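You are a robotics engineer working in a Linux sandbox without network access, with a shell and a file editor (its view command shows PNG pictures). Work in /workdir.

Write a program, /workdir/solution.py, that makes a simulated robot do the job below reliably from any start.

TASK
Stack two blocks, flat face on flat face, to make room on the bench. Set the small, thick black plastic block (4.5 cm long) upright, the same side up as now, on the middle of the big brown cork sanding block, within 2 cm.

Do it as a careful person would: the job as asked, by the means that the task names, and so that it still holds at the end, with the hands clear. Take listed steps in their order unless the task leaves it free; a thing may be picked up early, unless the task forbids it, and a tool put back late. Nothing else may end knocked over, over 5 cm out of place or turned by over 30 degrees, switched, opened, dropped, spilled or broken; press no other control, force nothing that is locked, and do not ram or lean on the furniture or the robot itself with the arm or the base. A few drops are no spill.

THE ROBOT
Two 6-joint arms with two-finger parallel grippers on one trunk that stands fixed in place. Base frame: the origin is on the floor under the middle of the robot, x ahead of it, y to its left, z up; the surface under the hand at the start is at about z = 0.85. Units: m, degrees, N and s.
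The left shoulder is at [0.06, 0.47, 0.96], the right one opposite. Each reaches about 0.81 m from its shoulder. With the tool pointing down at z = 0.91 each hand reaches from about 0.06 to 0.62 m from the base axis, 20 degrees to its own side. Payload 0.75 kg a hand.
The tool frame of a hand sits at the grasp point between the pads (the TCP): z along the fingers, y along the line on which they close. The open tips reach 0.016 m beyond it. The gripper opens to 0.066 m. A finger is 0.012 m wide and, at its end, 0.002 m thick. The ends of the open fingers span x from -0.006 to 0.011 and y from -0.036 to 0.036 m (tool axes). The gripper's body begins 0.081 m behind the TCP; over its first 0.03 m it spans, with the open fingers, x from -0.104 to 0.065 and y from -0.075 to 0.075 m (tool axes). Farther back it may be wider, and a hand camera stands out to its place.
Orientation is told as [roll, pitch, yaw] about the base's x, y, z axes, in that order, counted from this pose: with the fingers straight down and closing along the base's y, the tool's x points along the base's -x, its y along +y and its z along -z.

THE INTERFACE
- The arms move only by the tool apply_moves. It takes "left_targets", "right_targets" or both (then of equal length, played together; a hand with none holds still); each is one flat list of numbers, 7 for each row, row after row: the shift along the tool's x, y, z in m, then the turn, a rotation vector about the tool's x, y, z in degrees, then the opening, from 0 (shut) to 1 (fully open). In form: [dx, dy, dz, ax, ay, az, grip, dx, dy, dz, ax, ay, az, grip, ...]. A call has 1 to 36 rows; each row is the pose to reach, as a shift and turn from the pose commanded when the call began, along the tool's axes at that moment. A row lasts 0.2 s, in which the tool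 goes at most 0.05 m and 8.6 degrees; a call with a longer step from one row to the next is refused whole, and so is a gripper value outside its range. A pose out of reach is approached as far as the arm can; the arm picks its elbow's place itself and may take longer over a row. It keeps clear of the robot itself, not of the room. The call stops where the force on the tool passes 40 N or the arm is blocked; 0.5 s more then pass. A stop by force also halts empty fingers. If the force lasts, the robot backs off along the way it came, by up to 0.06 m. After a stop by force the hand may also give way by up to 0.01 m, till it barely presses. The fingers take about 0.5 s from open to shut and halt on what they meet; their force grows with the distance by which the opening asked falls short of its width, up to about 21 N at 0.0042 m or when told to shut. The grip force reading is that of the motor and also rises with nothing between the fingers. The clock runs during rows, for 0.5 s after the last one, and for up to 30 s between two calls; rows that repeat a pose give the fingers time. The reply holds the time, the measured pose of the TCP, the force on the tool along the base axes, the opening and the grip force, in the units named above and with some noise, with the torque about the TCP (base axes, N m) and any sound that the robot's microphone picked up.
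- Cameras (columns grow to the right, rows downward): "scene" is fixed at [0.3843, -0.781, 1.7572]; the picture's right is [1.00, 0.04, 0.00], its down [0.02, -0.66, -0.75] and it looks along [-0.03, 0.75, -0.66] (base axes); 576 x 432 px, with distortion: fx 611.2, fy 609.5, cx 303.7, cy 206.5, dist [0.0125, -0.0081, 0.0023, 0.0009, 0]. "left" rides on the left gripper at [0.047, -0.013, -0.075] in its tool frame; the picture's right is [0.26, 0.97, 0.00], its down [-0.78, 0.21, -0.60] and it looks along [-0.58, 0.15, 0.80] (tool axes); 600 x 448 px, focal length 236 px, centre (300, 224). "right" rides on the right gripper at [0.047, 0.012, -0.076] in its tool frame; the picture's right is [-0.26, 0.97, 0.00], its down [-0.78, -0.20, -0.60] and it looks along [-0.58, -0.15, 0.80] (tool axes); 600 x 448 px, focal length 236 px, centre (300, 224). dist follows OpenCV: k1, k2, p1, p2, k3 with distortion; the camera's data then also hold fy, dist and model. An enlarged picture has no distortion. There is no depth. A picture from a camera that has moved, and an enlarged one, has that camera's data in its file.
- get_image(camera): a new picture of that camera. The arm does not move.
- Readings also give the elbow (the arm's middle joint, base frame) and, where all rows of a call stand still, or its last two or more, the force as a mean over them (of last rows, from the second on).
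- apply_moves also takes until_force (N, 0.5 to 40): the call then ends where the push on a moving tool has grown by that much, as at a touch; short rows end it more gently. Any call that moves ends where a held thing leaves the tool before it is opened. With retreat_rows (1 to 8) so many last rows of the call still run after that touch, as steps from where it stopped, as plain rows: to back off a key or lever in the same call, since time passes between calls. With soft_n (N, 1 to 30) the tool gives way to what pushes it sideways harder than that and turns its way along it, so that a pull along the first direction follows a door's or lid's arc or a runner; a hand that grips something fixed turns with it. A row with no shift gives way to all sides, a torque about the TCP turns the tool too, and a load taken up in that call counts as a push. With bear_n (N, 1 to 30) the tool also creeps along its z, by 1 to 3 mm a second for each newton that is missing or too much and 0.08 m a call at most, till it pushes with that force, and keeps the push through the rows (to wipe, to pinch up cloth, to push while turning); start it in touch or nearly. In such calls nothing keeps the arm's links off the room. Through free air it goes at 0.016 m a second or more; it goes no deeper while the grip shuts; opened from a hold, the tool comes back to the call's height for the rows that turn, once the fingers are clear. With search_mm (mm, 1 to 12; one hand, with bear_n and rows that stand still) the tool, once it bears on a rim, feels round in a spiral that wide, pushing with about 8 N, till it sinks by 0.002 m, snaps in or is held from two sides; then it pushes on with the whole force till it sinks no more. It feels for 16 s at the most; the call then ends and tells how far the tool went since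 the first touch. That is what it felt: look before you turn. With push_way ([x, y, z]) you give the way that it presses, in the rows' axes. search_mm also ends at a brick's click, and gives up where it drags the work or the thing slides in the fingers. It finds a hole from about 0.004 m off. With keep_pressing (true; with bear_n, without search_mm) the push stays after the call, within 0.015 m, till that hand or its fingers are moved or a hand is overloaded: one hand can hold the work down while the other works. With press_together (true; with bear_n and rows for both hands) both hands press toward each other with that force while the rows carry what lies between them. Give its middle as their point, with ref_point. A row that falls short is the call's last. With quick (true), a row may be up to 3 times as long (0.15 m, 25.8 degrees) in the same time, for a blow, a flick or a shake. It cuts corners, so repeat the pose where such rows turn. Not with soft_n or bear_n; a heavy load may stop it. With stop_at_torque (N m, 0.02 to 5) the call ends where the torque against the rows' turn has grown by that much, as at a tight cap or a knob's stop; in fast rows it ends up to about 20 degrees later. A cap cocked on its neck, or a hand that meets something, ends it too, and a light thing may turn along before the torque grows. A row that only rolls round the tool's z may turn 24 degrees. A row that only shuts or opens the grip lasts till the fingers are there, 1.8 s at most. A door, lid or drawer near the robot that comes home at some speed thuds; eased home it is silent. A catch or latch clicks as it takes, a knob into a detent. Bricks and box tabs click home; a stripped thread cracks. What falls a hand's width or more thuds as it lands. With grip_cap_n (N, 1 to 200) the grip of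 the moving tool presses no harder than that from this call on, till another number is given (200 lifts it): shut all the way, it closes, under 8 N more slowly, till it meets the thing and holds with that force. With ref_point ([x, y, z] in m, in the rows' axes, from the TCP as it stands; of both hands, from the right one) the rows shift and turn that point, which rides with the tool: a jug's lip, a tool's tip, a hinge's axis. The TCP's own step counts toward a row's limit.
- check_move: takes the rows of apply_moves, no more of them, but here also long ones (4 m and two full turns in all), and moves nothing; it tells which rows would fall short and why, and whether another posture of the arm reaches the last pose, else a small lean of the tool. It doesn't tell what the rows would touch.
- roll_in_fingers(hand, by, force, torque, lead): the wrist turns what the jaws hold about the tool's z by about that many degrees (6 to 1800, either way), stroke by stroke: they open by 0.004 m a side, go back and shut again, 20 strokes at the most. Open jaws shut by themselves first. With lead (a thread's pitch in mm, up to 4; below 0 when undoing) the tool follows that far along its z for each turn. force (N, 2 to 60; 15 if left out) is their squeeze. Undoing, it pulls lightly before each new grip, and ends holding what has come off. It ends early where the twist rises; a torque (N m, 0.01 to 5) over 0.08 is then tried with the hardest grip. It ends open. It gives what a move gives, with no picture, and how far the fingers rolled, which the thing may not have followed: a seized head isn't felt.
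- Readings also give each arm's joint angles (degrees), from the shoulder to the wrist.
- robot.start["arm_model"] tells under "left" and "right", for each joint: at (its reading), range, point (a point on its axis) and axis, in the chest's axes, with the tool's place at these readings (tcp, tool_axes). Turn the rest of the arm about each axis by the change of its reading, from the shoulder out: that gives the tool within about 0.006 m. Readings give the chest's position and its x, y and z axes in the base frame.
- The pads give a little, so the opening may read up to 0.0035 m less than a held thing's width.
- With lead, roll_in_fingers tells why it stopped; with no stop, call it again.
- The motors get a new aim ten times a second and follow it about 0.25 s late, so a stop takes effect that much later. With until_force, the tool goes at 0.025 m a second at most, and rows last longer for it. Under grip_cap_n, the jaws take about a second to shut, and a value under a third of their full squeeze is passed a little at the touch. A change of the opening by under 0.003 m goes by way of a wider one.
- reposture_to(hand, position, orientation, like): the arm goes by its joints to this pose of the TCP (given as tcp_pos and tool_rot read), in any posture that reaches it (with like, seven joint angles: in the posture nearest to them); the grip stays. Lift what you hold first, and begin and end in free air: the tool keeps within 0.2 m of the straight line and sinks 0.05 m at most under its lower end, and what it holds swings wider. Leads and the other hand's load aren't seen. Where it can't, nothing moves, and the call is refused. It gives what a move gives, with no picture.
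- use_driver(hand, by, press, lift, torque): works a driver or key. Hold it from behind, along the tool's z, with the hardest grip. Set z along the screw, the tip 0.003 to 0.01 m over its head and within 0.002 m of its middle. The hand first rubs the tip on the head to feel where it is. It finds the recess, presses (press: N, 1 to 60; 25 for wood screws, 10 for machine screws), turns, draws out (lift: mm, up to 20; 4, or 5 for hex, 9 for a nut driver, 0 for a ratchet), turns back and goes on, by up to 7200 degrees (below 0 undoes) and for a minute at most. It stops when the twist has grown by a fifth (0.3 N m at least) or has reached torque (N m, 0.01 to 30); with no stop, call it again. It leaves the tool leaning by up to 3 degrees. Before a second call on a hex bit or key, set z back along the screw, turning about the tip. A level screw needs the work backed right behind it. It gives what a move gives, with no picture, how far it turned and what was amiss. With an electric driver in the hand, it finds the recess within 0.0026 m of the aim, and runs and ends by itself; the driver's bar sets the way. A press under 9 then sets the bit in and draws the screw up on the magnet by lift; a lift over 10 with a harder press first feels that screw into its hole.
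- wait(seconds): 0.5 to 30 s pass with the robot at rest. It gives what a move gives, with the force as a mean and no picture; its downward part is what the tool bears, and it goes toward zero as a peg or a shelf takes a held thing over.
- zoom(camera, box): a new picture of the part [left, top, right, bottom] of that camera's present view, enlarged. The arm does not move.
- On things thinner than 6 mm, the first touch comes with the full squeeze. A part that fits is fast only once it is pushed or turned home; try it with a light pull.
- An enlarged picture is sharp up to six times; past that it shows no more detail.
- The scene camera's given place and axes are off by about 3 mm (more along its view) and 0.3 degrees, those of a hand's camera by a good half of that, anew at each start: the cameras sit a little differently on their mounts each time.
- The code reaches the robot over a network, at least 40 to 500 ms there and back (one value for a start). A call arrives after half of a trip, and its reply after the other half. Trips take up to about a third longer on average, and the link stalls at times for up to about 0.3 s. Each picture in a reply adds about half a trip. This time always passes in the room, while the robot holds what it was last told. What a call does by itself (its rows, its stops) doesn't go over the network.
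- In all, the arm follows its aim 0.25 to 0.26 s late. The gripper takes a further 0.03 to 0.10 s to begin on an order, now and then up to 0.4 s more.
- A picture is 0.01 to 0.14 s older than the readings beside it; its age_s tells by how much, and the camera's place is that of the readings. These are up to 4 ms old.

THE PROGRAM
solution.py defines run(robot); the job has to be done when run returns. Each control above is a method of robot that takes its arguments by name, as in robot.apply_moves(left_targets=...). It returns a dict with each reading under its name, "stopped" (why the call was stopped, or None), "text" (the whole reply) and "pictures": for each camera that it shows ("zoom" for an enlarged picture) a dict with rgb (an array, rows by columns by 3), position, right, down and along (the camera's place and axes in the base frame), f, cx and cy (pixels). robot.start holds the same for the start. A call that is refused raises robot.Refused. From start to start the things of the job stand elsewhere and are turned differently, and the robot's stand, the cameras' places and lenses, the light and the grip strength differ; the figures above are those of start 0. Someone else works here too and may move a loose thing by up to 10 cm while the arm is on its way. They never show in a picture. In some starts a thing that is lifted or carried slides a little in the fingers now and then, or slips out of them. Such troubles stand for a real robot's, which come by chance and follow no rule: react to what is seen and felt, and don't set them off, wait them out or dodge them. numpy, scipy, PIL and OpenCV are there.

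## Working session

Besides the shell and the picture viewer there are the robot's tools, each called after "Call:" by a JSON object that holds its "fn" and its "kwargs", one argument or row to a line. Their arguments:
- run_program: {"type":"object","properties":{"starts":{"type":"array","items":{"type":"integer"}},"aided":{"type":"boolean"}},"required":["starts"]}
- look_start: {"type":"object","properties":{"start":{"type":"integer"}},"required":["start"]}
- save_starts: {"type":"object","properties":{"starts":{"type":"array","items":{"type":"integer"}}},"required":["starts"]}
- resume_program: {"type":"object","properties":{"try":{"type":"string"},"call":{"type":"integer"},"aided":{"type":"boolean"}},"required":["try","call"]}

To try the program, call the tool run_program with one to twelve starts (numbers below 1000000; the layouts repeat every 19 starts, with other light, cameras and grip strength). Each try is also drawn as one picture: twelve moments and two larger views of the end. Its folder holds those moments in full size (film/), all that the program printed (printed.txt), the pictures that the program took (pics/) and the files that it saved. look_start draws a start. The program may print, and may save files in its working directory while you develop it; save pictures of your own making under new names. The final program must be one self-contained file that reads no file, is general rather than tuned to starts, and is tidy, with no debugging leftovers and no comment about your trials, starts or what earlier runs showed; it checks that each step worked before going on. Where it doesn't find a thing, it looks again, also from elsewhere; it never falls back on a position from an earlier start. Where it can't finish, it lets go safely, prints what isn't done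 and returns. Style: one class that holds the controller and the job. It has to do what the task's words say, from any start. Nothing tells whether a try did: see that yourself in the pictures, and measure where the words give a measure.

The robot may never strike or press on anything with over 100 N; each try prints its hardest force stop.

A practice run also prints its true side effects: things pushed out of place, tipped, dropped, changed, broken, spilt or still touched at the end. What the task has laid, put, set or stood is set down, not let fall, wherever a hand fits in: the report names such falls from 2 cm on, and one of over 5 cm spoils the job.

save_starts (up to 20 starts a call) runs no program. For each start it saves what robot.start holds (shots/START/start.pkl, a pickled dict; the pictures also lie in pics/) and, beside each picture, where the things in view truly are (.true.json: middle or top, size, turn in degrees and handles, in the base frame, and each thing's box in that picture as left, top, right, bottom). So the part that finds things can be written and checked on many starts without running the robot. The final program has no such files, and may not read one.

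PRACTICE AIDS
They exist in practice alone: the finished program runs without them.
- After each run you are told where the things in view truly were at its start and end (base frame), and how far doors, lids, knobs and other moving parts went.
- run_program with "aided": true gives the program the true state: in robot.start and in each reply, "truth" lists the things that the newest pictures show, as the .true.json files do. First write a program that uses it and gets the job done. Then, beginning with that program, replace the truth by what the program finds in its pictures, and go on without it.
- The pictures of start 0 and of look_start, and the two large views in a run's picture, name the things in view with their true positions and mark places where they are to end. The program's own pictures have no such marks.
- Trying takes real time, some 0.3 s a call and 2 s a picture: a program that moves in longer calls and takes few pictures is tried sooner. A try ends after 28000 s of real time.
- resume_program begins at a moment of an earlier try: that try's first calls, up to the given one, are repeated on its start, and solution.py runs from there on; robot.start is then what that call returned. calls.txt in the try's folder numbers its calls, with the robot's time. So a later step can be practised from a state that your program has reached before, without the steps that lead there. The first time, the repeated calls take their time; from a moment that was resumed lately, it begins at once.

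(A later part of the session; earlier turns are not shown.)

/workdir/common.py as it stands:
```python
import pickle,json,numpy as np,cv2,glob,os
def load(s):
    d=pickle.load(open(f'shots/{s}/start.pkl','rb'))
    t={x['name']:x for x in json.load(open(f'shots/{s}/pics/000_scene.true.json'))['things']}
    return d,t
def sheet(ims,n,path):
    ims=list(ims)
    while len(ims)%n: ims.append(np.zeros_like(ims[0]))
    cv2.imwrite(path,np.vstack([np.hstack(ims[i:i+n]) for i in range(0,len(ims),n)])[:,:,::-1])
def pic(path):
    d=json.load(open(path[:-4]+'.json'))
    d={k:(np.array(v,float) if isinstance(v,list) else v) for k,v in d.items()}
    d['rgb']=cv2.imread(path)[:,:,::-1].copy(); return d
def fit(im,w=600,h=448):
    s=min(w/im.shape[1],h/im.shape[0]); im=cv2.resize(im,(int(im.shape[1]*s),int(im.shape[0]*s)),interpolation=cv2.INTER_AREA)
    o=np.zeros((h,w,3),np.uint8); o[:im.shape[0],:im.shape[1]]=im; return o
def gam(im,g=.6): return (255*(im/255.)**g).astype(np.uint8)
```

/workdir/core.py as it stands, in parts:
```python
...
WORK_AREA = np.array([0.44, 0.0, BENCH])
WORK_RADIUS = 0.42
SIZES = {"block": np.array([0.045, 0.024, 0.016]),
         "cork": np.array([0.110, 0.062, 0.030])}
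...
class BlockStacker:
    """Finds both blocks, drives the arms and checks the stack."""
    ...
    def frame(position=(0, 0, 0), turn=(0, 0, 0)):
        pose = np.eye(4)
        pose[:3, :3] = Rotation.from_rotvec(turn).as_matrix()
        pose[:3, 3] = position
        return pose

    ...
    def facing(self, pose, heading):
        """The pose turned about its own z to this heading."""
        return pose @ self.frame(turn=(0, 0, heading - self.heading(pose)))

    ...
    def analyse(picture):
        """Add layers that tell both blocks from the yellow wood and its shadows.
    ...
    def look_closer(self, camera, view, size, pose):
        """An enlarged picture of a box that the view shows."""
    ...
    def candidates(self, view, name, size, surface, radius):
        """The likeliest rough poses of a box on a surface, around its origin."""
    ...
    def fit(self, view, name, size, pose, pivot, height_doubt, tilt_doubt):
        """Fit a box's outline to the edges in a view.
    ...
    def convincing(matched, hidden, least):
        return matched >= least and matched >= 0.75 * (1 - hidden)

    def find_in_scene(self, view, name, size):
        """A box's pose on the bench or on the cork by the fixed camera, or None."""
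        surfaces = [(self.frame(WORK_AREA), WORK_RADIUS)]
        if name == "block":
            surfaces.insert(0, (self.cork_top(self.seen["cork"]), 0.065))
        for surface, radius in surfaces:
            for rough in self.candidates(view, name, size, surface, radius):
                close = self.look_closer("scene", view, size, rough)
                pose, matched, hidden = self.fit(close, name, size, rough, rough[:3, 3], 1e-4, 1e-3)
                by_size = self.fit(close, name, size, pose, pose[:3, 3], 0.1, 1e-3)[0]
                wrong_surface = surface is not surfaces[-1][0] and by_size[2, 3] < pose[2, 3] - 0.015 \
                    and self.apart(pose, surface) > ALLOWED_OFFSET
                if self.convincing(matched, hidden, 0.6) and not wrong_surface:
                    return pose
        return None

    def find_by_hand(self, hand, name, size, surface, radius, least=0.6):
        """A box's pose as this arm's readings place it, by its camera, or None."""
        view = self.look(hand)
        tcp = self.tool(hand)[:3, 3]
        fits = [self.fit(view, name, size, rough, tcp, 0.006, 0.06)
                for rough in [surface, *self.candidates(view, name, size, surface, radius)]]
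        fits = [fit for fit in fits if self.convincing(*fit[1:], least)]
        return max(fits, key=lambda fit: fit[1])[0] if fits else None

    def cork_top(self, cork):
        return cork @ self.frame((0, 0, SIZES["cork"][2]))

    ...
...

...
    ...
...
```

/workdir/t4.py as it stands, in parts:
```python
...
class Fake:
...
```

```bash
        if np.linalg.norm(self.tool(hand)[:3, 3] - spot) > 0.04:
            self.leave_by_gate(hand)
            self.move(hand, self.frame(spot) @ FINGERS_DOWN)

    def leave_by_gate(self, hand):
        """Go to the pose between an arm's parking places and the work area."""
        gate = self.shoulder(hand) + (0.2, -0.2 * SIDES[hand], 0.12)
        self.travel(hand, self.frame(gate) @ FINGERS_DOWN)

    # ---------------------------------------------------------------- planning

    def grip_pose(self, site, tilt, back=0.0):
        """The tool with its fingertips on a site, leaning along the site's x."""
        lowest = 0.016 * np.cos(tilt) + 0.006 * abs(np.sin(tilt))
        lean = self.frame((-0.005 * np.sin(tilt), 0, lowest), (0, -tilt, 0))
        return site @ lean @ self.frame((0, 0, back)) @ FINGERS_DOWN

    def strain(self, hand, site, tilt):
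        """Cost of gripping at a site: zero within easy reach, infinite beyond reach."""
        stretch = self.stretch(hand, self.raised(self.grip_pose(site, tilt), 0.02))
        return np.inf if stretch > FULL_REACH - 0.003 else max(stretch - EASY_REACH, 0) / 0.003

    def turned_to_reach(self, hand, site, heading, tilt):
        """The site, turned from this heading no farther than the arm needs."""
        outward = site[:3, 3] - self.shoulder(hand)
        swing = (np.arctan2(outward[1], outward[0]) - heading + np.pi) % (2 * np.pi) - np.pi
        options = [self.facing(site, heading + part * swing) for part in np.linspace(0, 1, 6)]
        for part, option in zip(np.linspace(1, 0, 6), options):
            relaxed = self.stretch(hand, self.grip_pose(option, tilt)) < EASY_REACH - 0.015
            if relaxed and abs(part * swing) < np.radians(75):
                return option
        return options[-1]

    def crowding(self, tool, opening):
        """Cost of how deep the fingers and the hand would stick in other things."""
        hull = [(x * (0.006 + 0.55 * up), side * (opening / 2 + y * (0.002 + 0.5 * up)), 0.016 - up)
                for up in (0, 0.012, 0.024, 0.036) for x in (-1, 0, 1) for side in (-1, 1) for y in (0, 1)]
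        hull += [(0.06, y, -0.075) for y in (-0.02, 0, 0.02)]
        points = np.array(hull) @ tool[:3, :3].T + tool[:3, 3]
        cost = 0.0
        for slack, weight in ((0.003, 150), (0.008, 40)):
            nearby = points[:, None, :2] + slack * np.array([(1, 0), (-1, 0), (0, 1), (0, -1)])
            index = np.moveaxis((nearby - self.cells[0, 0, :2]) / CELL, -1, 0)
            heights = ndimage.map_coordinates(self.heights, index, order=1).max(1)
            cost += weight * max((heights + BENCH - points[:, 2]).max(), 0)
        return cost

    def grasps(self, block):
        """Every way to grip the block, as (cost, hand, site, tilt, width, opening)."""
        length, breadth = SIZES["block"][:2]
        for hand in SIDES:
            outward = block[:3, 3] - self.shoulder(hand)
            for quarter in range(4):
                site = block @ self.frame(turn=(0, 0, quarter * np.pi / 2))
                if site[:3, 0] @ outward < -0.1 * np.linalg.norm(outward):
                    continue
                width = length if quarter % 2 else breadth
                for tilt in np.radians(np.arange(0, 51, 5)):
                    tool = self.grip_pose(site, tilt)
                    squeeze, opening = min(
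                        (self.crowding(tool, gap) + 0.008 / (gap - width), gap)
                        for gap in np.minimum(width + np.array([0.014, 0.02, 0.034]), FULL_OPENING))
                    cost = self.strain(hand, site, tilt) + squeeze + quarter % 2 + (tilt / 0.55) ** 4
                    if np.isfinite(cost):
                        yield cost, hand, site, tilt, width, opening

    def relay_site(self, block):
        """A free place on the bench within reach of both arms."""
        room = ndimage.distance_transform_edt(self.heights == 0) * CELL
        farthest = np.max([np.linalg.norm((self.cells - self.shoulder(hand))[..., :2], axis=-1)
                           for hand in SIDES], 0)
        way = np.linalg.norm(self.cells - block[:3, 3], axis=-1)
        cost = 12 * np.maximum(0.075 - room, 0) + 6 * np.maximum(farthest - 0.59, 0) + way
        return self.frame(self.cells[np.unravel_index(cost.argmin(), cost.shape)])

    def plan(self):
        """Choose a grasp and where to take the block: the cork, or within the other arm's reach."""
        block, top = self.seen["block"], self.cork_top(self.seen["cork"])
        relay = self.relay_site(block)
        nearer = min(SIDES, key=lambda hand: np.linalg.norm(top[:3, 3] - self.shoulder(hand)))
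        plans = []
        for cost, hand, site, tilt, width, opening in self.grasps(block):
            targets = [(top, 0.0)]
            if hand != nearer and self.apart(block, relay) > 0.025:
                targets.append((relay, 2.5))
            for target, detour in targets:
                goal = self.turned_to_reach(hand, target, self.heading(site), tilt)
                plans.append(dict(cost=cost + detour + self.strain(hand, goal, tilt),
                                  hand=hand, site=site, tilt=tilt, width=width,
                                  opening=opening, goal=goal, on_cork=target is top))
        plans = [plan for plan in plans if np.isfinite(plan["cost"])]
        if not plans:
            raise RuntimeError("the blocks are out of reach")
        return min(plans, key=lambda plan: plan["cost"])

    # ----------------------------------------------------------------- the job

    def search_by_hand(self, name, size):
        """Look over the bench with the hand cameras, first where the thing last was."""
        spots = [WORK_AREA + (x, y, 0) for y in (0.06, -0.06, 0.2, -0.2) for x in (-0.06, 0.08)]
        if name in self.seen:
            spots.insert(0, np.append(self.seen[name][:2, 3], BENCH))
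        for spot in spots:
            hand, other = ("left", "right") if spot[1] > 0 else ("right", "left")
            self.park(other)
            self.come_out(hand)
            self.travel(hand, self.grip_pose(self.frame(spot), 0.2, 0.15))
            surfaces = [(self.frame(spot), 0.16)]
            if name == "block":
                surfaces.insert(0, (self.cork_top(self.seen["cork"]), 0.07))
            for surface, radius in surfaces:
                pose = self.find_by_hand(hand, name, size, surface, radius, 0.75)
                if pose is not None and abs(pose[2, 3] - surface[2, 3]) < 0.018:
                    return self.frame((*pose[:2, 3], surface[2, 3]), (0, 0, self.heading(pose)))
        raise RuntimeError(f"the {name} is nowhere to be seen")

    def come_out(self, hand):
        if self.apart(self.tool(hand), self.frame(self.shoulder(hand))) < 0.25:
            self.leave_by_gate(hand)

    def survey(self):
        """With the arms out of the way, locate both blocks and the clutter."""
        for hand in SIDES:
            self.park(hand)
        view = self.look("scene")
        for name in ("cork", "block"):
            pose = self.find_in_scene(view, name, SIZES[name])
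            self.seen[name] = self.search_by_hand(name, SIZES[name]) if pose is None else pose
        self.map_heights(view)

    def sight_block(self, hand, site):
        """The site under the block, corrected by the hand's camera."""
        along = abs(site[:3, 0] @ self.seen["block"][:3, 0]) > 0.7
        quarter = self.frame(turn=(0, 0, 0 if along else np.pi / 2))
        block = self.find_by_hand(hand, "block", SIZES["block"], site @ quarter, 0.045, 0.55)
        if block is None:
            raise RuntimeError("the block is no longer where it was")
        found = block @ quarter
        if found[:3, 0] @ site[:3, 0] < 0:
            found = found @ self.frame(turn=(0, 0, np.pi))
        if self.apart(found, site) > 0.035 or found[:3, 0] @ site[:3, 0] < 0.95:
            raise RuntimeError("the block has been moved")
        return found

    def pick(self, plan):
        """Close in on the block by sight, feel for the surface beside it and grip it."""
        hand, site, tilt = plan["hand"], plan["site"], plan["tilt"]
        for other in SIDES:
            if other != hand:
                self.park(other)
        self.come_out(hand)
        self.travel(hand, self.grip_pose(site, tilt, 0.09))
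        site = self.sight_block(hand, site)
        self.move(hand, self.within_reach(hand, self.grip_pose(site, tilt, 0.042 / np.cos(tilt))), stride=0.015)
        site = self.sight_block(hand, site)
        self.set_fingers(hand, plan["opening"])
        grip = self.grip_pose(site, tilt)
        self.settle(hand, self.raised(self.grip_pose(site, tilt, 0.015), 0.01), 0.0025)
        self.move(hand, self.raised(grip, 0.006), stride=0.006)
        if not self.touch_down(hand, 0.025) or abs(self.tool(hand)[2, 3] - grip[2, 3]) > 0.009:
            raise RuntimeError("the fingers did not get down beside the block")
        self.set_fingers(hand, 0.0)
        if not self.grips(hand, plan["width"]):
            raise RuntimeError("the fingers missed the block")
        self.held[hand] = plan["width"]
        return self.tool(hand) @ np.linalg.inv(self.grip_pose(np.eye(4), tilt))

    def carry(self, plan, site):
        """Carry the block to above the goal, no higher than the things on the way need."""
        hand, tilt, start, end = plan["hand"], plan["tilt"], plan["site"], plan["goal"]
        goal = end.copy()
        goal[:3, :3] = site[:3, :3] @ start[:3, :3].T @ end[:3, :3]
        goal[:3, 3] += site[:3, 3] - start[:3, 3]
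        length = max(self.apart(start, end), 1e-6)
        way = (end[:2, 3] - start[:2, 3]) / length
        offsets = self.cells[..., :2] - start[:2, 3]
        ahead, aside = offsets @ way, abs(offsets @ (-way[1], way[0]))
        in_way = (ahead > 0.01) & (ahead < length + 0.04) & (aside < 0.04) & (self.heights > 0.006)
        high = max(BENCH + self.heights[in_way].max(initial=0), start[2, 3], end[2, 3])
        free = np.clip(ahead[in_way].min(initial=np.inf) - 0.06, 0, length)
        first = self.raised(self.grip_pose(site, tilt), CARRY_CLEARANCE)
        last = self.raised(self.grip_pose(goal, tilt), CARRY_CLEARANCE)
        shift, turn = self.between(first, self.raised(last, start[2, 3] - end[2, 3]))
        foot = first @ self.frame(shift * free / length, turn * free / length)
        self.move(hand, first, stride=0.006)
        self.settle(hand, first, 0.005)
        self.move(hand, self.within_reach(hand, foot), stride=0.02)
        crest = self.within_reach(hand, self.raised(foot, high - start[2, 3]))
        self.settle(hand, crest, 0.004)
        self.move(hand, self.within_reach(hand, self.raised(last, high - end[2, 3])), stride=0.02)
        return goal

    def centre_on_cork(self, plan, goal):
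        """Bring the held block over the middle of the cork by the hand's camera."""
        hand, tilt = plan["hand"], plan["tilt"]
        turn = self.heading(self.seen["cork"]) - self.heading(plan["goal"])
        cork = goal @ self.frame((0, 0, -SIZES["cork"][2]), (0, 0, turn))
        for _ in range(4):
            cork = self.find_by_hand(hand, "cork", SIZES["cork"], cork, 0.13, 0.3)
            if cork is None:
                raise RuntimeError("the cork is no longer where it was")
            goal = self.facing(self.cork_top(cork), self.heading(goal))
            above = self.raised(self.grip_pose(goal, tilt), CARRY_CLEARANCE)
            if self.apart(self.tool(hand), above) < 0.004:
                break
            self.move(hand, above, stride=0.012)
        return goal

    def set_down(self, plan, goal):
        """Lower the block until it rests, let go and draw the fingers back."""
        hand, tilt = plan["hand"], plan["tilt"]
        self.move(hand, self.raised(self.grip_pose(goal, tilt), 0.007), stride=0.005)
        if not self.touch_down(hand, 0.03):
            raise RuntimeError("nothing bears the block")
        self.set_fingers(hand, FULL_OPENING)
        self.withdraw(hand)

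    def withdraw(self, hand):
        back = self.raised(self.tool(hand) @ self.frame((0, 0, -0.04)), 0.015)
        self.move(hand, self.within_reach(hand, back), stride=0.012)

    def recover(self):
        """Put down whatever is held, open the hands and lift them clear."""
        for hand in SIDES:
            if hand in self.held:
                self.touch_down(hand, self.tool(hand)[2, 3] - BENCH + 0.01)
            if self.opening[hand] == 0:
                self.set_fingers(hand, min(self.reading[f"{hand}_finger_gap"] + 0.016, FULL_OPENING))
            if self.tool(hand)[2, 3] < TRAVEL_HEIGHT:
                self.withdraw(hand)
                self.travel(hand, self.raised(self.tool(hand), TRAVEL_HEIGHT - self.tool(hand)[2, 3]))
                self.set_fingers(hand, FULL_OPENING)
                self.reset_command(hand)

    def stack_offset(self):
        """How far the block is from the cork's middle; infinite if it is not on it."""
        block, top = self.seen["block"], self.cork_top(self.seen["cork"])
        return self.apart(block, top) if abs(block[2, 3] - top[2, 3]) < 0.01 else np.inf

    def run(self):
        for hand in SIDES:
            self.reset_command(hand)
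        for attempt in range(ROUNDS):
            try:
                self.survey()
                if self.stack_offset() < WANTED_OFFSET:
                    print(f"Done: the block lies {1000 * self.stack_offset():.0f} mm from the cork's middle.")
                    return
                plan = self.plan()
                goal = self.carry(plan, self.pick(plan))
                if plan["on_cork"]:
                    goal = self.centre_on_cork(plan, goal)
                self.set_down(plan, goal)
            except (RuntimeError, self.robot.Refused) as trouble:
                print(f"Starting over: {trouble}.")
                self.recover()
        print("Not done: the black block is not on the middle of the cork block.")


def run(robot):
    BlockStacker(robot).run()
E
cat > dbg.py <<'E'


# ---- development tracing ----
import functools as _ft, time as _time
_LOG=[]
def _f(x):
    if isinstance(x,np.ndarray) and x.shape==(4,4):
        T=x@FINGERS_DOWN if x[2,2]<0 else x
        return '[%.1f %.1f %.1f|%.1f %.1f %.1f]'%(*(x[:3,3]*1000),*Rotation.from_matrix(T[:3,:3]).as_euler('xyz',degrees=True))
    if isinstance(x,dict): return 'view' if 'rgb' in x else '{'+' '.join(k+'='+_f(v) for k,v in x.items())+'}'
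    if isinstance(x,(list,tuple)): return '('+' '.join(_f(v) for v in x)+')'
    if isinstance(x,np.ndarray): return '~'
    if isinstance(x,float): return '%.3f'%x
    return str(x)
def _log(s):
    with open('trace.txt','a') as f: f.write(s+'\n')
def _wrap(name):
    fn=getattr(BlockStacker,name,None)
    if fn is None: return
    @_ft.wraps(fn)
    def w(self,*a,**k):
        try: r=fn(self,*a,**k)
        except Exception as e:
            _log('%.1f %s RAISED %s'%(self.reading['time'],name,e)); raise
        t=self.reading['time']
        if name in('steer','set_fingers'):
            h=a[0]; T=self.tool(h)
            err=np.round((T[:3,3]-a[1][-1][:3,3])*1000,1) if name=='steer' else ''
            _log('%.1f  %s %s at %s err %s F %s gap %.1f/%.0f'%(t,name,h[0],_f(T),err,self.reading[h+'_wrist_force'],1000*self.reading[h+'_finger_gap'],self.reading[h+'_grasp_force']))
        elif name=='fit': _log('%.1f   fit %s %s'%(t,a[1],_f(r)))
        else: _log('%.1f %s %s -> %s'%(t,name,' '.join(x for x in a if isinstance(x,str)),_f(r)))
        if name=='plan':
            im=cv2.applyColorMap(np.uint8(self.heights/.04*255),cv2.COLORMAP_VIRIDIS)
            for T,c in((r['site'],(0,0,255)),(r['goal'],(255,255,255))):
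                i,j=((T[:2,3]-self.cells[0,0,:2])/CELL).astype(int); cv2.circle(im,(int(j),int(i)),3,c,-1)
            cv2.imwrite('map_%03d.png'%t,im)
        return r
    setattr(BlockStacker,name,w)
for _n in 'steer set_fingers fit find_in_scene find_by_hand search_by_hand plan touch_down pick carry centre_on_cork set_down recover stack_offset sight_cork sight_block tip_over'.split(): _wrap(_n)
_run=run
def run(robot):
    class P:
        last={}
        def __getattr__(s,n):
            v=getattr(robot,n)
            if n in('start','Refused'): return v
            def call(**k):
                r=v(**k)
                if r.get('stopped'): _log('STOPPED %s'%r['stopped'])
                ex=[x for x in r if not x.startswith(('left','right','chest','time','truth','stopped','text','pictures','taken')) and 'times;' not in x]
                if ex: _log('EXTRA %s'%{x:r[x] for x in ex})
                for t in r.get('truth') or []:
                    if t['name'] in('droop block','sanding block'):
                        d=(t['centre'],t['yaw'],t['tilt'])
                        if s.last.get(t['name'])!=d: _log('    TRUTH %s %s'%(t['name'],d)); s.last[t['name']]=d
                return r
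            return call
    _run(P())
E
cat core.py dbg.py > solution.py
cat > t4.py <<'E'
from common import *
from core import *
import core,time
np.set_printoptions(precision=1,suppress=True,linewidth=200)
class Fake:
    Refused=KeyError
    def __init__(s,d): s.start=d
    def zoom(s,camera,box): return {'pictures':{'zoom':s.start['pictures'][camera]}}
if __name__=='__main__':
  ims=[]
  for s in range(19):
    d,t=load(s); B=BlockStacker(Fake(d)); v=B.analyse(d['pictures']['scene']); line=f'{s:2d}'; t0=time.time()
    for k,name in (('cork','sanding block'),('block','droop block')):
        T=B.find_in_scene(v,k,SIZES[k])
        if T is None: line+=' NONE'; T=B.frame((*t[name]['centre'][:2],.85),(0,0,np.radians(t[name]['yaw'])))
        B.seen[k]=T; line+=' %s'%((T[:3,3]-[*t[name]['centre'][:2],.85])*1000)
    B.map_heights(v); p=B.plan()
    print(line,'%.1fs'%(time.time()-t0),p['hand'],'cost %.2f tilt %d w %.3f open %.3f head %d -> %d'%(p['cost'],round(np.degrees(p['tilt'])),p['width'],p['opening'],np.degrees(B.heading(p['site'])),np.degrees(B.heading(p['goal']))),p['on_cork'],p['goal'][:2,3]*1000)
    im=cv2.applyColorMap(np.uint8(B.heights/.04*255),cv2.COLORMAP_VIRIDIS)[:,:,::-1].copy()
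    for T,c in((p['site'],(255,0,0)),(p['goal'],(255,255,255))):
        i,j=((T[:2,3]-B.cells[0,0,:2])/CELL).astype(int); cv2.circle(im,(int(j),int(i)),3,c,-1)
    ims.append(im)
  sheet(ims,7,'view/a.png')
E
python t4.py
```

```text
 0 [-2.2 -1.1  0. ] [-2.3 -0.1 -0. ] 3.7s right cost 3.13 tilt 25 w 0.024 open 0.058 head -3 -> -3 False [416.   0.]
 1 [2.1 0.5 0. ] [ 1.4  0.6 -0. ] 2.2s left cost 1.78 tilt 25 w 0.045 open 0.066 head -88 -> -88 True [456.1  53.5]
 2 [-0.8  0.3  0. ] [-1.1  2.  -0. ] 3.7s right cost 2.75 tilt 10 w 0.024 open 0.058 head 1 -> 52 False [416.   0.]
 3 [-4.6 -0.9  0. ] [-5.   1.3 -0. ] 2.5s right cost 2.87 tilt 5 w 0.024 open 0.058 head 0 -> 50 False [424. -24.]
 4 [ 1.7 -7.1  0. ] [ 0.2 -4.8 -0. ] 2.9s right cost 2.75 tilt 10 w 0.024 open 0.058 head 0 -> 51 False [428.   0.]
 5 [ 2.5 -1.6  0. ] [ 2.   0.4 -0. ] 2.7s right cost 0.40 tilt 20 w 0.024 open 0.058 head -2 -> 58 True [384.5  59.4]
 6 [-3.2 -5.2 -0. ] [-1.9 -3.8  0. ] 3.4s left cost 1.74 tilt 15 w 0.024 open 0.058 head 0 -> 0 True [419.8 125.8]
 7 [ 2.7 -4.2 -0. ] [ 1.2 -3.  -0. ] 1.7s right cost 0.63 tilt 25 w 0.024 open 0.058 head 2 -> 50 True [350.7  90.8]
 8 [4.  1.8 0. ] [ 1.9  2.2 -0. ] 3.8s right cost 2.74 tilt 0 w 0.024 open 0.058 head 0 -> 0 False [380. -24.]
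 9 [-4.3  2.2 -0. ] [-3.  4. -0.] 3.5s right cost 0.40 tilt 20 w 0.024 open 0.058 head -1 -> 32 True [413.7  30.2]
10 [-0.1 -5.5  0. ] [ -1.2 -11.6  -0. ] 2.5s right cost 2.75 tilt 10 w 0.024 open 0.058 head 0 -> 49 False [448. -16.]Traceback (most recent call last):
  File "/workdir/t4.py", line 17, in <module>
    B.map_heights(v); p=B.plan()
                        ~~~~~~^^
  File "/workdir/core.py", line 559, in plan
    raise RuntimeError("the blocks are out of reach")
RuntimeError: the blocks are out of reach
```

View /workdir/view/a.png

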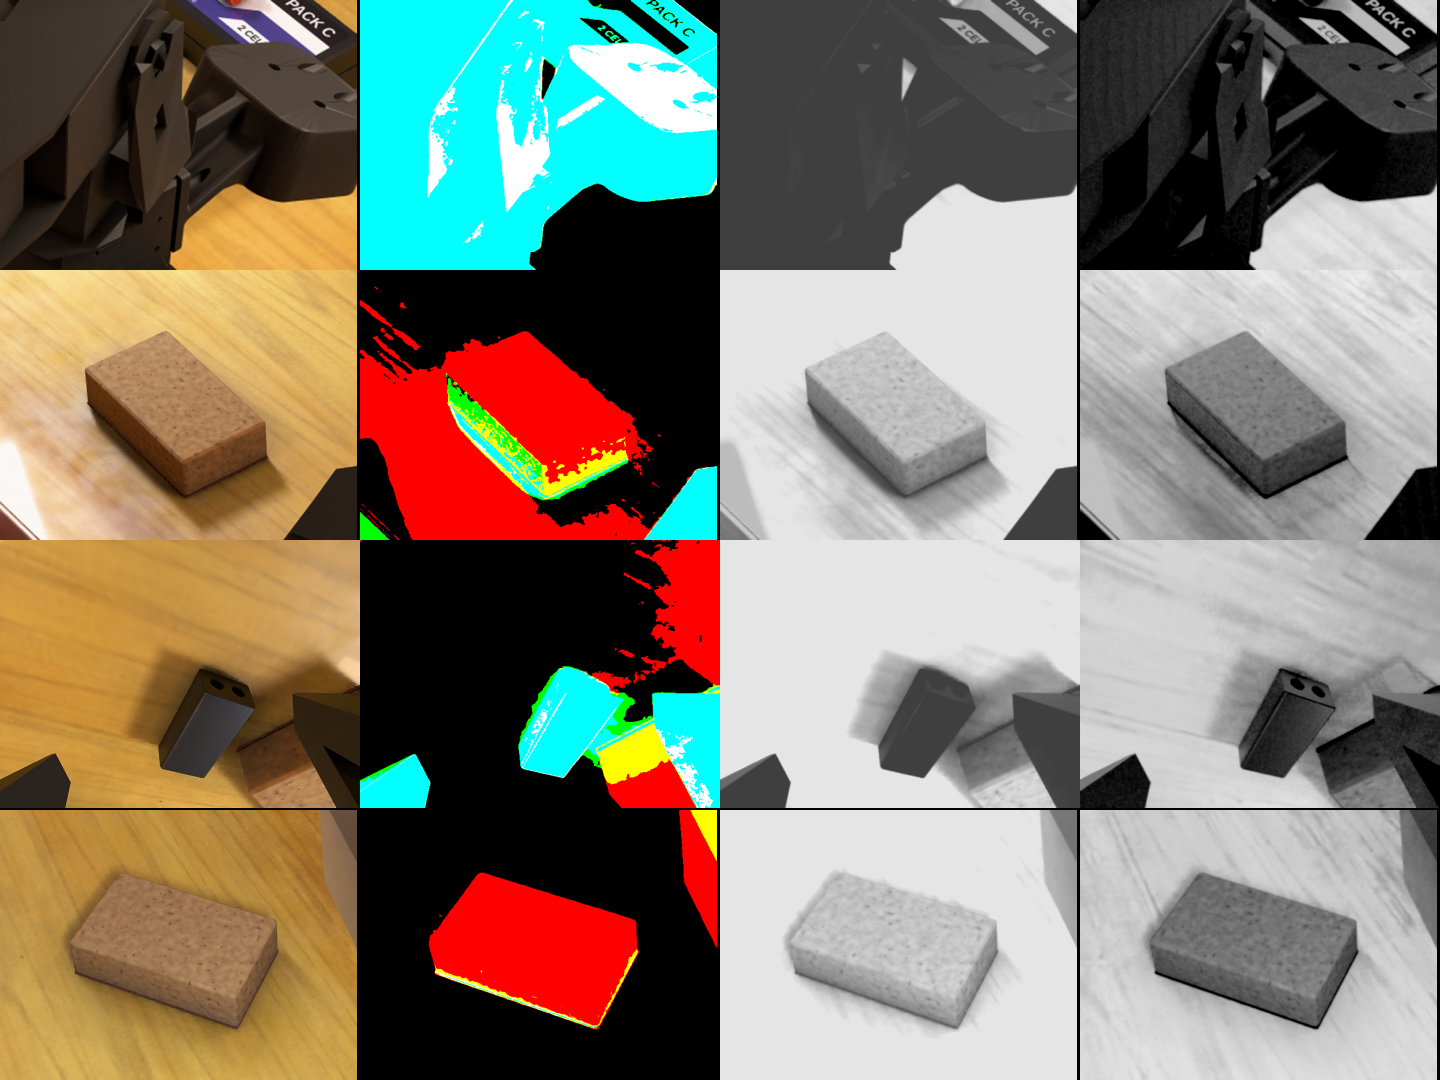

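```bash
cd /workdir; python - <<'E'
import re
s=open('core.py').read()
a=s.index('    def plan(self):'); b=s.index('    # ----------------------------------------------------------------- the job')
s=s[:a]+'''    def stacking_plans(self, block):
        """Every way to take the block from this pose straight to the cork."""
        top = self.cork_top(self.seen["cork"])
        for grasp in self.grasps(block):
            goal = self.turned_to_reach(grasp["hand"], top, self.heading(grasp["site"]), grasp["tilt"])
            cost = grasp["cost"] + self.strain(grasp["hand"], goal, grasp["tilt"])
            yield dict(grasp, cost=cost, goal=goal, on_cork=True)

    def relay_plans(self, block):
        """Every way to put the block where a second grasp takes it to the cork."""
        spot, grasps = self.relay_site(block), list(self.grasps(block))
        for heading in np.radians([-40, -20, 0, 20, 40]):
            goal = self.facing(spot, heading)
            onward = min((plan["cost"] for plan in self.stacking_plans(goal)), default=np.inf)
            for grasp in grasps:
                cost = grasp["cost"] + self.strain(grasp["hand"], goal, grasp["tilt"]) + onward + 1
                yield dict(grasp, cost=cost, goal=goal, on_cork=False)

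    def plan(self):
        block = self.seen["block"]
        plans = [*self.stacking_plans(block), *self.relay_plans(block)]
        plans = [plan for plan in plans if np.isfinite(plan["cost"])]
        if not plans:
            raise RuntimeError("the blocks are out of reach")
        return min(plans, key=lambda plan: plan["cost"])

'''+s[b:]
s=s.replace('yield cost, hand, site, tilt, width, opening','yield dict(cost=cost, hand=hand, site=site, tilt=tilt, width=width, opening=opening)').replace('"""Every way to grip the block, as (cost, hand, site, tilt, width, opening)."""','"""Every way to grip the block at this pose, each with its cost."""')
open('core.py','w').write(s)
E
python - <<'E'
from t4 import *
d,t=load(11); B=BlockStacker(Fake(d)); v=B.analyse(d['pictures']['scene'])
for k in ('cork','block'):
    for r in B.candidates(v,k,SIZES[k],B.frame(WORK_AREA),.42):
        p,m,h=B.fit(v,k,SIZES[k],r,r[:3,3],1e-4,1e-3); print(k,p[:3,3]*1000,m,h)
B.seen['cork']=B.find_in_scene(v,'cork',SIZES['cork'])
for r in B.candidates(v,k,SIZES[k],B.cork_top(B.seen['cork']),.065):
        p,m,h=B.fit(v,k,SIZES[k],r,r[:3,3],1e-4,1e-3); print('oncork',k,p[:3,3]*1000,m,h)
E
```

```text
cork [419.2 106.4 850. ] 1.0 0.0
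cork [395.6  84.  850. ] 0.5789934384391047 0.0
cork [396.4 129.4 850. ] 0.5138683473741494 0.0
cork [251.7 263.5 850. ] 0.28365425390217625 0.5787432040500231
block [707.4   3.3 850. ] 0.8471653260093064 0.0343951734556073
block [ 537.9 -117.9  850. ] 0.8305205631907722 0.010885927674922908
block [ 696.1 -104.5  850. ] 0.7251676222560117 0.13139634512362777
block [ 605.3 -114.5  850. ] 0.7107301458909974 0.15547121721208457
oncork block [372.6  66.2 880. ] 0.5032597311599214 0.0
oncork block [380.1  88.1 880. ] 0.4230444424781574 0.023699240761107916
oncork block [381.6  99.5 880. ] 0.4147162013320216 0.02453197541522374
```

```bash
cd /workdir; python - <<'E'
s=open('core.py').read()
a=s.index('    def find_in_scene('); b=s.index('    def find_by_hand(')
s=s[:a]+'''    def find_in_scene(self, view, name, size):
        """A box's pose on the bench or on the cork by the fixed camera, or None."""
        roughs = self.candidates(view, name, size, self.frame(WORK_AREA), WORK_RADIUS)
        if name == "block":
            roughs[:0] = self.candidates(view, name, size, self.cork_top(self.seen["cork"]), 0.06)[:1]
        best, best_match = None, 0.0
        for rough in roughs:
            close = self.look_closer("scene", view, size, rough)
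            pose, matched, hidden = self.fit(close, name, size, rough, rough[:3, 3], 1e-4, 1e-3)
            if self.convincing(matched, hidden, 0.6) and matched > best_match:
                best, best_match = pose, matched
            if best_match > 0.9:
                break
        return best

'''+s[b:]
open('core.py','w').write(s)
E
cat core.py dbg.py > solution.py
```

```text
(no output)
```

Call:
{"fn": "run_program", "kwargs": {
  "starts": [5,0],
  "aided": true
}}

```text
start 5: the program ran to its end; ended at 77 s after 60 calls; force stops 0; side effects: none; picture: runs/004_start5/film.png
truly, at the start (base frame, m): droop block middle [0.472, -0.2, 0.858], turned -90.0 degrees; sanding block middle [0.382, 0.061, 0.865], turned -146.0 degrees; pliers handle middle [0.289, 0.292, 0.858], turned to 0.0 degrees (shut 0.0, open 32.0); hex driver middle [0.489, 0.267, 0.859], turned 1.0 degrees; pliers middle [0.296, 0.323, 0.857], turned -153.0 degrees; nylon spacer middle [0.523, 0.214, 0.852], turned -86.0 degrees; pack C connector middle [0.556, -0.111, 0.879], turned to -0.0 degrees (shut 0.0, open 40.0); charging lead plug middle [0.565, -0.223, 0.853], turned 0.0 degrees; battery pack middle [0.556, -0.097, 0.869], turned -90.0 degrees; body clip middle [0.331, 0.404, 0.914], turned -65.0 degrees; right body post middle [0.335, 0.405, 0.909], turned to -0.0 degrees (shut -90.0, open 90.0); left body post middle [0.426, 0.409, 0.909], turned to -0.0 degrees (shut -90.0, open 90.0); red charging lead middle [0.623, -0.315, 0.853]; black charging lead middle [0.626, -0.308, 0.854]; pack D connector middle [0.656, -0.111, 0.879], turned to -0.0 degrees (shut 0.0, open 40.0); hook and loop roll middle [0.618, 0.254, 0.856], turned -86.0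 degrees
truly, at the end (base frame, m): droop block middle [0.382, 0.061, 0.888], turned -31.0 degrees; sanding block middle [0.382, 0.061, 0.865], turned -146.0 degrees; body clip middle [0.331, 0.404, 0.914], turned -65.0 degrees; right body post middle [0.335, 0.405, 0.909], turned to -0.0 degrees (shut -90.0, open 90.0); front wheel middle [0.278, 0.453, 0.896], turned -86.0 degrees; right steering knuckle middle [0.284, 0.453, 0.896], turned to 0.0 degrees (shut -14.0, open 14.0); pliers middle [0.296, 0.323, 0.857], turned -153.0 degrees; right front battery strap middle [0.299, 0.54, 0.895], turned -90.0 degrees; pliers handle middle [0.289, 0.292, 0.858], turned to 0.0 degrees (shut 0.0, open 32.0); left body post middle [0.426, 0.409, 0.909], turned to -0.0 degrees (shut -90.0, open 90.0); pack A connector middle [0.293, 0.584, 0.907], turned to -0.0 degrees (shut 0.0, open 40.0); battery pack middle [0.288, 0.598, 0.9], turned -87.0 degrees; model car middle [0.384, 0.569, 0.936], turned -90.0 degrees; right rear battery strap middle [0.293, 0.633, 0.896], turned -90.0 degrees; front wheel middle [0.481, 0.465, 0.896], turned 94.0 degrees; car stand middle [0.372, 0.568, 0.863], turned -90.0 degrees
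truly, parts that move: pliers handle turns from 0 (shut) to 32 (open) degrees: 0 at the start, 0 to 0 on the way, 0 at the end; pack C connector turns from 0 (shut) to 40 (open) degrees: -0 at the start, -0 to -0 on the way, -0 at the end; right body post turns from -90 (shut) to 90 (open) degrees: -0 at the start, -0 to -0 on the way, -0 at the end; left body post turns from -90 (shut) to 90 (open) degrees: -0 at the start, -0 to -0 on the way, -0 at the end; pack D connector turns from 0 (shut) to 40 (open) degrees: -0 at the start, -0 to -0 on the way, -0 at the end; right steering knuckle turns from -14 (shut) to 14 (open) degrees: 0 at the start, 0 to 0 on the way, 0 at the end; pack A connector turns from 0 (shut) to 40 (open) degrees: -0 at the start, -0 to -0 on the way, -0 at the end
Starting over: the block is no longer where it was.
Done: the block lies 0 mm from the cork's middle.

start 0: the program ran to its end; ended at 325 s after 248 calls; force stops 0; side effects: sanding block was pushed out of place; picture: runs/004_start0/film.png
truly, at the start (base frame, m): droop block middle [0.52, -0.051, 0.858], turned -90.0 degrees; sanding block middle [0.407, 0.163, 0.865], turned -57.0 degrees; pliers handle middle [0.339, 0.392, 0.858], turned to 0.0 degrees (shut 0.0, open 32.0); truer switch middle [0.644, -0.646, 0.89], slid to 0.0 (shut 0.0, open 0.012); truing lever middle [0.675, -0.697, 1.005], turned to -0.0 degrees (shut 0.0, open 28.0); pliers middle [0.346, 0.423, 0.857], turned -153.0 degrees; yellow-ringed spare front wheel middle [0.61, -0.55, 0.867], turned -90.0 degrees; hex driver middle [0.539, 0.367, 0.859], turned 1.0 degrees; truer arbor middle [0.683, -0.72, 0.92], turned to -0.0 degrees (shut 0.0, open 360.0); pack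 C connector middle [0.606, -0.011, 0.879], turned to -0.0 degrees (shut 0.0, open 40.0); battery pack middle [0.606, 0.003, 0.869], turned -90.0 degrees; tyre truer middle [0.7, -0.72, 0.91], turned -90.0 degrees; right body post middle [0.386, 0.505, 0.909], turned to -0.0 degrees (shut -90.0, open 90.0); radio transmitter middle [0.66, -0.418, 0.966], turned -90.0 degrees; transmitter power switch middle [0.657, -0.383, 1.042], slid to 0.0 (shut 0.0, open 0.008); charging lead plug middle [0.615, -0.123, 0.853], turned 0.0 degrees
truly, at the end (base frame, m): droop block middle [0.42, 0.27, 0.888], turned -94.0 degrees; sanding block middle [0.416, 0.269, 0.865], turned -60.0 degrees; pliers middle [0.346, 0.423, 0.857], turned -153.0 degrees; pliers handle middle [0.339, 0.392, 0.858], turned to 0.0 degrees (shut 0.0, open 32.0); front wheel middle [0.328, 0.553, 0.896], turned -86.0 degrees; right front battery strap middle [0.349, 0.64, 0.895], turned -90.0 degrees; hex driver middle [0.539, 0.367, 0.859], turned 1.0 degrees; pack A connector middle [0.343, 0.684, 0.907], turned to -0.0 degrees (shut 0.0, open 40.0); battery pack middle [0.338, 0.698, 0.9], turned -87.0 degrees; front wheel middle [0.531, 0.565, 0.896], turned 94.0 degrees; car stand middle [0.422, 0.668, 0.863], turned -90.0 degrees; model car middle [0.434, 0.669, 0.936], turned -90.0 degrees; nylon spacer middle [0.573, 0.314, 0.852], turned -86.0 degrees; right rear battery strap middle [0.343, 0.733, 0.896], turned -90.0 degrees; left front battery strap middle [0.512, 0.655, 0.895], turned -90.0 degrees; pinion gear middle [0.373, 0.768, 0.91], turned to -0.0 degrees (shut 0.0, open 360.0)
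truly, parts that move: pliers handle turns from 0 (shut) to 32 (open) degrees: 0 at the start, 0 to 0 on the way, 0 at the end; truer switch slides from 0 (shut) to 12 (open) mm: 0 at the start, 0 to 0 on the way, 0 at the end; truing lever turns from 0 (shut) to 28 (open) degrees: -0 at the start, -0 to -0 on the way, -0 at the end; truer arbor turns from 0 (shut) to 360 (open) degrees: -0 at the start, -0 to -0 on the way, -0 at the end; pack C connector turns from 0 (shut) to 40 (open) degrees: -0 at the start, -0 to -0 on the way, -0 at the end; right body post turns from -90 (shut) to 90 (open) degrees: -0 at the start, -0 to -0 on the way, -0 at the end; transmitter power switch slides from 0 (shut) to 8 (open) mm: 0 at the start, 0 to 0 on the way, 0 at the end; pack A connector turns from 0 (shut) to 40 (open) degrees: -0 at the start, -0 to -0 on the way, -0 at the end
Done: the block lies 9 mm from the cork's middle.
```

```bash
cd /workdir; grep -v " fit " runs/004_start0/trace.txt | awk '/plan/{n++} n==2' | cut -c1-170 | head -64; echo; grep -E "TRUTH|RAISED|stack_off" runs/004_start5/trace.txt | head -8
```

```text
63.4 plan  -> {cost=0.288 hand=left site=[416.3 -1.2 850.0|-0.0 -0.0 0.8] tilt=0.262 width=0.024 opening=0.058 goal=[404.9 163.1 880.0|-0.0 -0.0 0.8] on_cork=True}
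70.9  steer l at [259.4 269.6 1081.2|-0.2 -0.5 -0.0] err [-0.8 -0.5  1.3] F [-7.0, 8.6, -7.5] gap 65.9/0
74.5  steer l at [391.4 -1.5 951.5|0.2 -15.0 0.8] err [-0.3  0.  -2.4] F [2.0, -5.9, 6.7] gap 65.9/0
74.5 find_by_hand left block -> [407.1 9.0 844.7|-0.4 -1.1 -175.4]
74.5 sight_block left -> [407.1 9.0 844.7|0.4 1.1 4.6]
76.6  steer l at [394.8 8.0 902.5|0.2 -13.5 4.6] err [-0.9  0.3 -1.4] F [2.9, -4.9, 6.1] gap 65.9/0
76.6 find_by_hand left block -> [413.2 10.7 845.1|-0.9 1.0 5.1]
76.6 sight_block left -> [413.2 10.7 845.1|-0.9 1.0 5.1]
78.5  set_fingers l at [394.9 8.3 901.7|0.2 -13.5 4.9] err  F [2.5, -3.6, 5.4] gap 57.8/0
79.7  steer l at [407.9 10.9 885.5|-0.6 -14.0 5.3] err [-0.6  0.1 -1.1] F [-2.7, 3.5, 4.8] gap 57.8/0
81.2  steer l at [412.5 9.8 868.1|-0.9 -14.1 5.4] err [ 0.3 -1.1  0. ] F [2.9, -7.0, 9.1] gap 57.6/0
82.3  steer l at [412.5 9.7 868.0|-1.0 -14.1 5.4] err [ 0.  -0.1  2.4] F [-1.6, -2.0, 10.1] gap 57.2/0
83.4  steer l at [412.7 9.3 867.9|-1.1 -14.2 5.4] err [ 0.2 -0.5  4.8] F [1.3, -5.3, 12.4] gap 56.8/0
84.3 touch_down left -> True
    TRUTH droop block ([0.42, -0.002, 0.858], -91.0, 0)
85.8  set_fingers l at [413.8 9.4 868.0|-1.2 -14.3 5.6] err  F [5.1, -8.3, 6.3] gap 23.2/21
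85.8 pick  -> [414.9 9.2 851.0|-1.2 0.7 5.3]
    TRUTH droop block ([0.42, -0.002, 0.869], -90.0, 1)
87.3  steer l at [414.7 9.3 878.7|-0.9 -14.0 5.5] err [ 0.9 -0.1 -3.3] F [-0.8, 1.4, -6.6] gap 23.2/21
    TRUTH droop block ([0.417, 0.042, 0.867], -91.0, 1)
88.8  steer l at [411.1 53.8 876.5|-0.7 -13.9 5.2] err [ 0.3  1.2 -5.5] F [15.6, -21.4, -3.2] gap 23.2/21
    TRUTH droop block ([0.416, 0.042, 0.9], -91.0, 1)
90.3  steer l at [409.5 53.1 909.7|-1.2 -13.9 5.8] err [-1.3  0.5 -2.3] F [-0.2, 1.3, -9.2] gap 23.2/21
    TRUTH droop block ([0.41, 0.164, 0.907], -91.0, 1)
92.6  steer l at [402.5 174.0 916.0|-1.6 -14.4 5.9] err [0.2 0.3 4. ] F [12.7, -14.2, -0.3] gap 23.2/21
92.6 carry  -> [403.4 173.4 881.0|-1.2 0.7 5.3]
92.6 find_by_hand left cork -> [396.8 171.9 848.4|5.7 -1.0 129.7]
92.6 centre_on_cork  -> [399.4 173.4 878.3|-2.4 5.3 5.2]
    TRUTH droop block ([0.405, 0.164, 0.894], -92.0, 5)
94.6  steer l at [397.9 172.8 904.6|-2.7 -9.9 5.9] err [-1.8 -1.3  2.3] F [-11.8, 10.3, -2.0] gap 23.0/21
    TRUTH droop block ([0.405, 0.164, 0.891], -92.0, 5)
95.7  steer l at [397.6 173.9 901.4|-2.9 -9.7 5.9] err [-0.3  1.1 -0.7] F [1.6, -3.1, 5.5] gap 23.0/21
    TRUTH droop block ([0.405, 0.164, 0.89], -92.0, 5)
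96.8  steer l at [398.1 173.4 900.5|-3.1 -9.8 6.0] err [0.2 0.6 0.9] F [1.9, -2.6, 9.2] gap 23.0/21
    TRUTH droop block ([0.406, 0.163, 0.89], -91.0, 5)
98.0  steer l at [398.9 173.0 900.3|-3.3 -10.1 6.1] err [1.  0.2 3.2] F [-1.0, 0.6, 9.5] gap 23.0/21
    TRUTH droop block ([0.406, 0.163, 0.888], -91.0, 1)
99.0  steer l at [399.2 172.9 898.0|-3.3 -10.3 6.2] err [1.3 0.1 3.4] F [1.5, -2.5, 11.1] gap 23.4/21
    TRUTH droop block ([0.406, 0.163, 0.888], -91.0, 0)
    TRUTH sanding block ([0.408, 0.163, 0.865], -57.0, 0)
100.1  steer l at [399.8 172.6 897.4|-3.4 -10.6 6.1] err [ 1.9 -0.2  5.3] F [2.5, -4.3, 15.3] gap 23.0/20
    TRUTH droop block ([0.407, 0.163, 0.888], -91.0, 0)
101.0 touch_down left -> True
    TRUTH droop block ([0.408, 0.176, 0.888], -91.0, 0)
    TRUTH sanding block ([0.408, 0.179, 0.865], -57.0, 0)
102.9  set_fingers l at [401.0 170.8 897.9|-3.9 -11.0 6.0] err  F [3.1, -3.9, 5.9] gap 65.3/0
    TRUTH droop block ([0.408, 0.177, 0.888], -91.0, 0)
104.8  steer l at [391.9 171.4 953.7|-4.1 -10.8 5.9] err [-1.2 -1.3  1.6] F [-0.3, 1.6, -9.1] gap 65.9/0
104.8 set_down  -> None
107.6  steer l at [258.4 271.1 1083.4|-1.0 -0.8 -0.2] err [-1.8  1.   3.5] F [10.6, -9.4, 6.0] gap 65.9/0
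109.2  steer l at [248.3 383.6 1094.2|-0.6 -1.3 0.1] err [-2.2  2.3  4.3] F [9.6, -6.5, 7.0] gap 65.9/0
109.2 find_in_scene cork -> [405.9 179.3 850.0|-0.0 0.0 122.5]
109.2 find_in_scene block -> None
118.2  steer r at [257.9 -269.6 1080.7|0.1 -0.3 0.1] err [-2.1  0.3  0.8] F [-7.5, -9.2, -6.8] gap 66.1/0
121.6  steer r at [375.0 -15.6 1013.6|-0.2 -11.5 0.1] err [-0.2  0.5 -0.3] F [-14.8, -25.7, -9.3] gap 66.1/0
121.6 find_by_hand right block -> None
121.6 find_by_hand right block -> None
125.8  steer r at [258.5 -271.8 1087.9|1.2 -1.4 0.1] err [-1.5 -1.9  8. ] F [8.6, 9.8, 5.7] gap 66.1/0
129.4  steer r at [178.6 -639.8 1090.7|-0.1 0.0 0.1] err [-1.9  2.1  0.8] F [-4.1, 8.7, -7.7] gap 66.1/0
131.5  steer l at [260.1 269.6 1080.7|-0.3 -0.4 0.0] err [-0.1 -0.5  0.8] F [-8.0, 8.4, -6.3] gap 65.9/0
134.4  steer l at [349.1 59.6 1013.9|-0.0 -11.3 -0.2] err [-0.1 -0.4  0. ] F [-11.7, 18.9, -7.7] gap 65.9/0
134.4 find_by_hand left block -> [380.4 187.5 872.7|1.8 -2.5 -179.9]
134.4 search_by_hand block -> [380.4 187.5 880.0|0.0 0.0 -179.9]
134.4 stack_offset  -> 0.027

    TRUTH droop block ([0.472, -0.2, 0.858], -90.0, 0)
    TRUTH sanding block ([0.382, 0.061, 0.865], -146.0, 0)
9.7 stack_offset  -> inf
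    TRUTH droop block ([0.416, -0.187, 0.858], -91.0, 0)
19.8 sight_block RAISED the block is no longer where it was
19.8 pick RAISED the block is no longer where it was
30.0 stack_offset  -> inf
    TRUTH droop block ([0.415, -0.187, 0.871], -91.0, 0)
```

```bash
cd /workdir; ls runs/004_start0/pics/*.png | xargs -n1 basename | head -28 | tr '\n' ' '; ls runs/004_start5/pics/*.png | xargs -n1 basename | tr '\n' ' '; grep -E "^(109.2|92.6) +fit" runs/004_start0/trace.txt;  grep -E "fit cork" runs/004_start5/trace.txt
cat > show.py <<'E'
import sys
from common import *
from core import *
# usage: show.py [-l] cols width run:idx,idx ...
a=sys.argv[1:]; layers=a[0]=='-l'; a=a[1:] if layers else a
cols,w=int(a[0]),int(a[1]); ims=[]
for x in a[2:]:
    run,ids=x.split(':')
    for i in ids.split(','):
        for f in sorted(glob.glob(f'runs/{run}/pics/{int(i):03d}_*.png')):
            p=pic(f); im=p['rgb'].copy(); cv2.putText(im,run[4:]+' '+i,(5,25),0,.8,(0,255,0),2); ims.append(im)
            if layers:
                v=BlockStacker.analyse(p); g=lambda z:np.dstack([np.uint8(np.clip(220+150*z,0,255))]*3)
                ims+=[(np.dstack([v['cork'][1],v['block'][1],v['black']])*255).astype(np.uint8),g(v['block'][0]),g(v['cork'][0])]
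sheet([fit(i,w,w*3//4) for i in ims],cols,'view/a.png')
E
```

```text
000_left.png 000_right.png 000_scene.png 009_scene.png 010_zoom.png 011_zoom.png 012_zoom.png 016_right.png 019_right.png 048_scene.png 049_zoom.png 050_zoom.png 051_zoom.png 052_zoom.png 053_zoom.png 054_zoom.png 058_left.png 061_left.png 076_left.png 090_scene.png 091_zoom.png 092_zoom.png 093_zoom.png 094_zoom.png 095_zoom.png 096_zoom.png 100_right.png 101_right.png 000_left.png 000_right.png 000_scene.png 008_scene.png 009_zoom.png 010_zoom.png 014_right.png 016_right.png 025_scene.png 026_zoom.png 027_zoom.png 031_right.png 033_right.png 048_right.png 050_right.png 062_scene.png 063_zoom.png 064_zoom.png 065_zoom.png 066_zoom.png 067_zoom.png 068_zoom.png 069_zoom.png 070_zoom.png 071_zoom.png 92.6   fit cork ([396.8 171.9 848.4|5.7 -1.0 129.7] 0.687 0.292)
92.6   fit cork ([396.8 171.9 848.4|5.6 -1.0 129.7] 0.687 0.292)
92.6   fit cork ([411.0 155.5 852.2|0.5 -1.2 -143.0] 0.151 0.526)
92.6   fit cork ([356.1 161.2 867.7|-2.6 -4.3 -137.3] 0.227 0.569)
92.6   fit cork ([355.5 131.8 852.2|1.2 0.6 129.3] 0.261 0.527)
109.2   fit cork ([405.9 179.3 850.0|-0.0 0.0 122.5] 0.981 0.000)
109.2   fit block ([403.8 169.1 880.0|0.0 0.0 132.3] 0.296 0.334)
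109.2   fit block ([405.4 196.1 850.0|-0.0 0.0 3.7] 0.426 0.191)
109.2   fit block ([708.1 -65.7 850.0|-0.0 -0.0 -180.0] 0.538 0.160)
109.2   fit block ([607.3 -65.6 850.0|-0.0 0.0 179.8] 0.502 0.147)
109.2   fit block ([697.2 -55.2 850.0|0.0 0.0 90.0] 0.435 0.243)
9.7   fit cork ([384.3 60.2 850.0|-0.0 -0.0 33.8] 1.000 0.000)
30.0   fit cork ([384.3 60.2 850.0|-0.0 -0.0 33.8] 1.000 0.000)
56.8   fit cork ([384.3 65.5 849.5|-0.6 -0.2 33.3] 0.437 0.473)
56.8   fit cork ([382.9 60.7 855.6|-0.8 6.0 40.3] 0.271 0.529)
56.8   fit cork ([342.0 37.9 848.7|0.8 1.6 -147.1] 0.274 0.615)
58.2   fit cork ([384.0 66.0 848.5|1.0 -0.2 33.3] 0.477 0.389)
58.2   fit cork ([384.0 66.0 848.5|1.1 -0.2 33.3] 0.477 0.389)
58.2   fit cork ([339.0 35.9 848.6|-0.6 -0.3 33.0] 0.274 0.616)
58.2   fit cork ([387.7 85.3 846.2|-0.7 2.1 87.6] 0.141 0.282)
72.5   fit cork ([384.4 60.3 850.0|-0.0 -0.0 33.8] 0.885 0.069)
72.5   fit cork ([397.1 25.4 850.0|0.0 -0.0 4.6] 0.197 0.129)
72.5   fit cork ([417.5 53.4 850.0|-0.0 -0.0 123.2] 0.272 0.182)
72.5   fit cork ([363.0 45.8 850.0|-0.0 0.0 34.3] 0.412 0.092)xargs: basename: terminated by signal 13
```

```bash
cd /workdir; python show.py -l 4 360 004_start0:76,92 004_start5:50,63
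```

```text
(no output)
```

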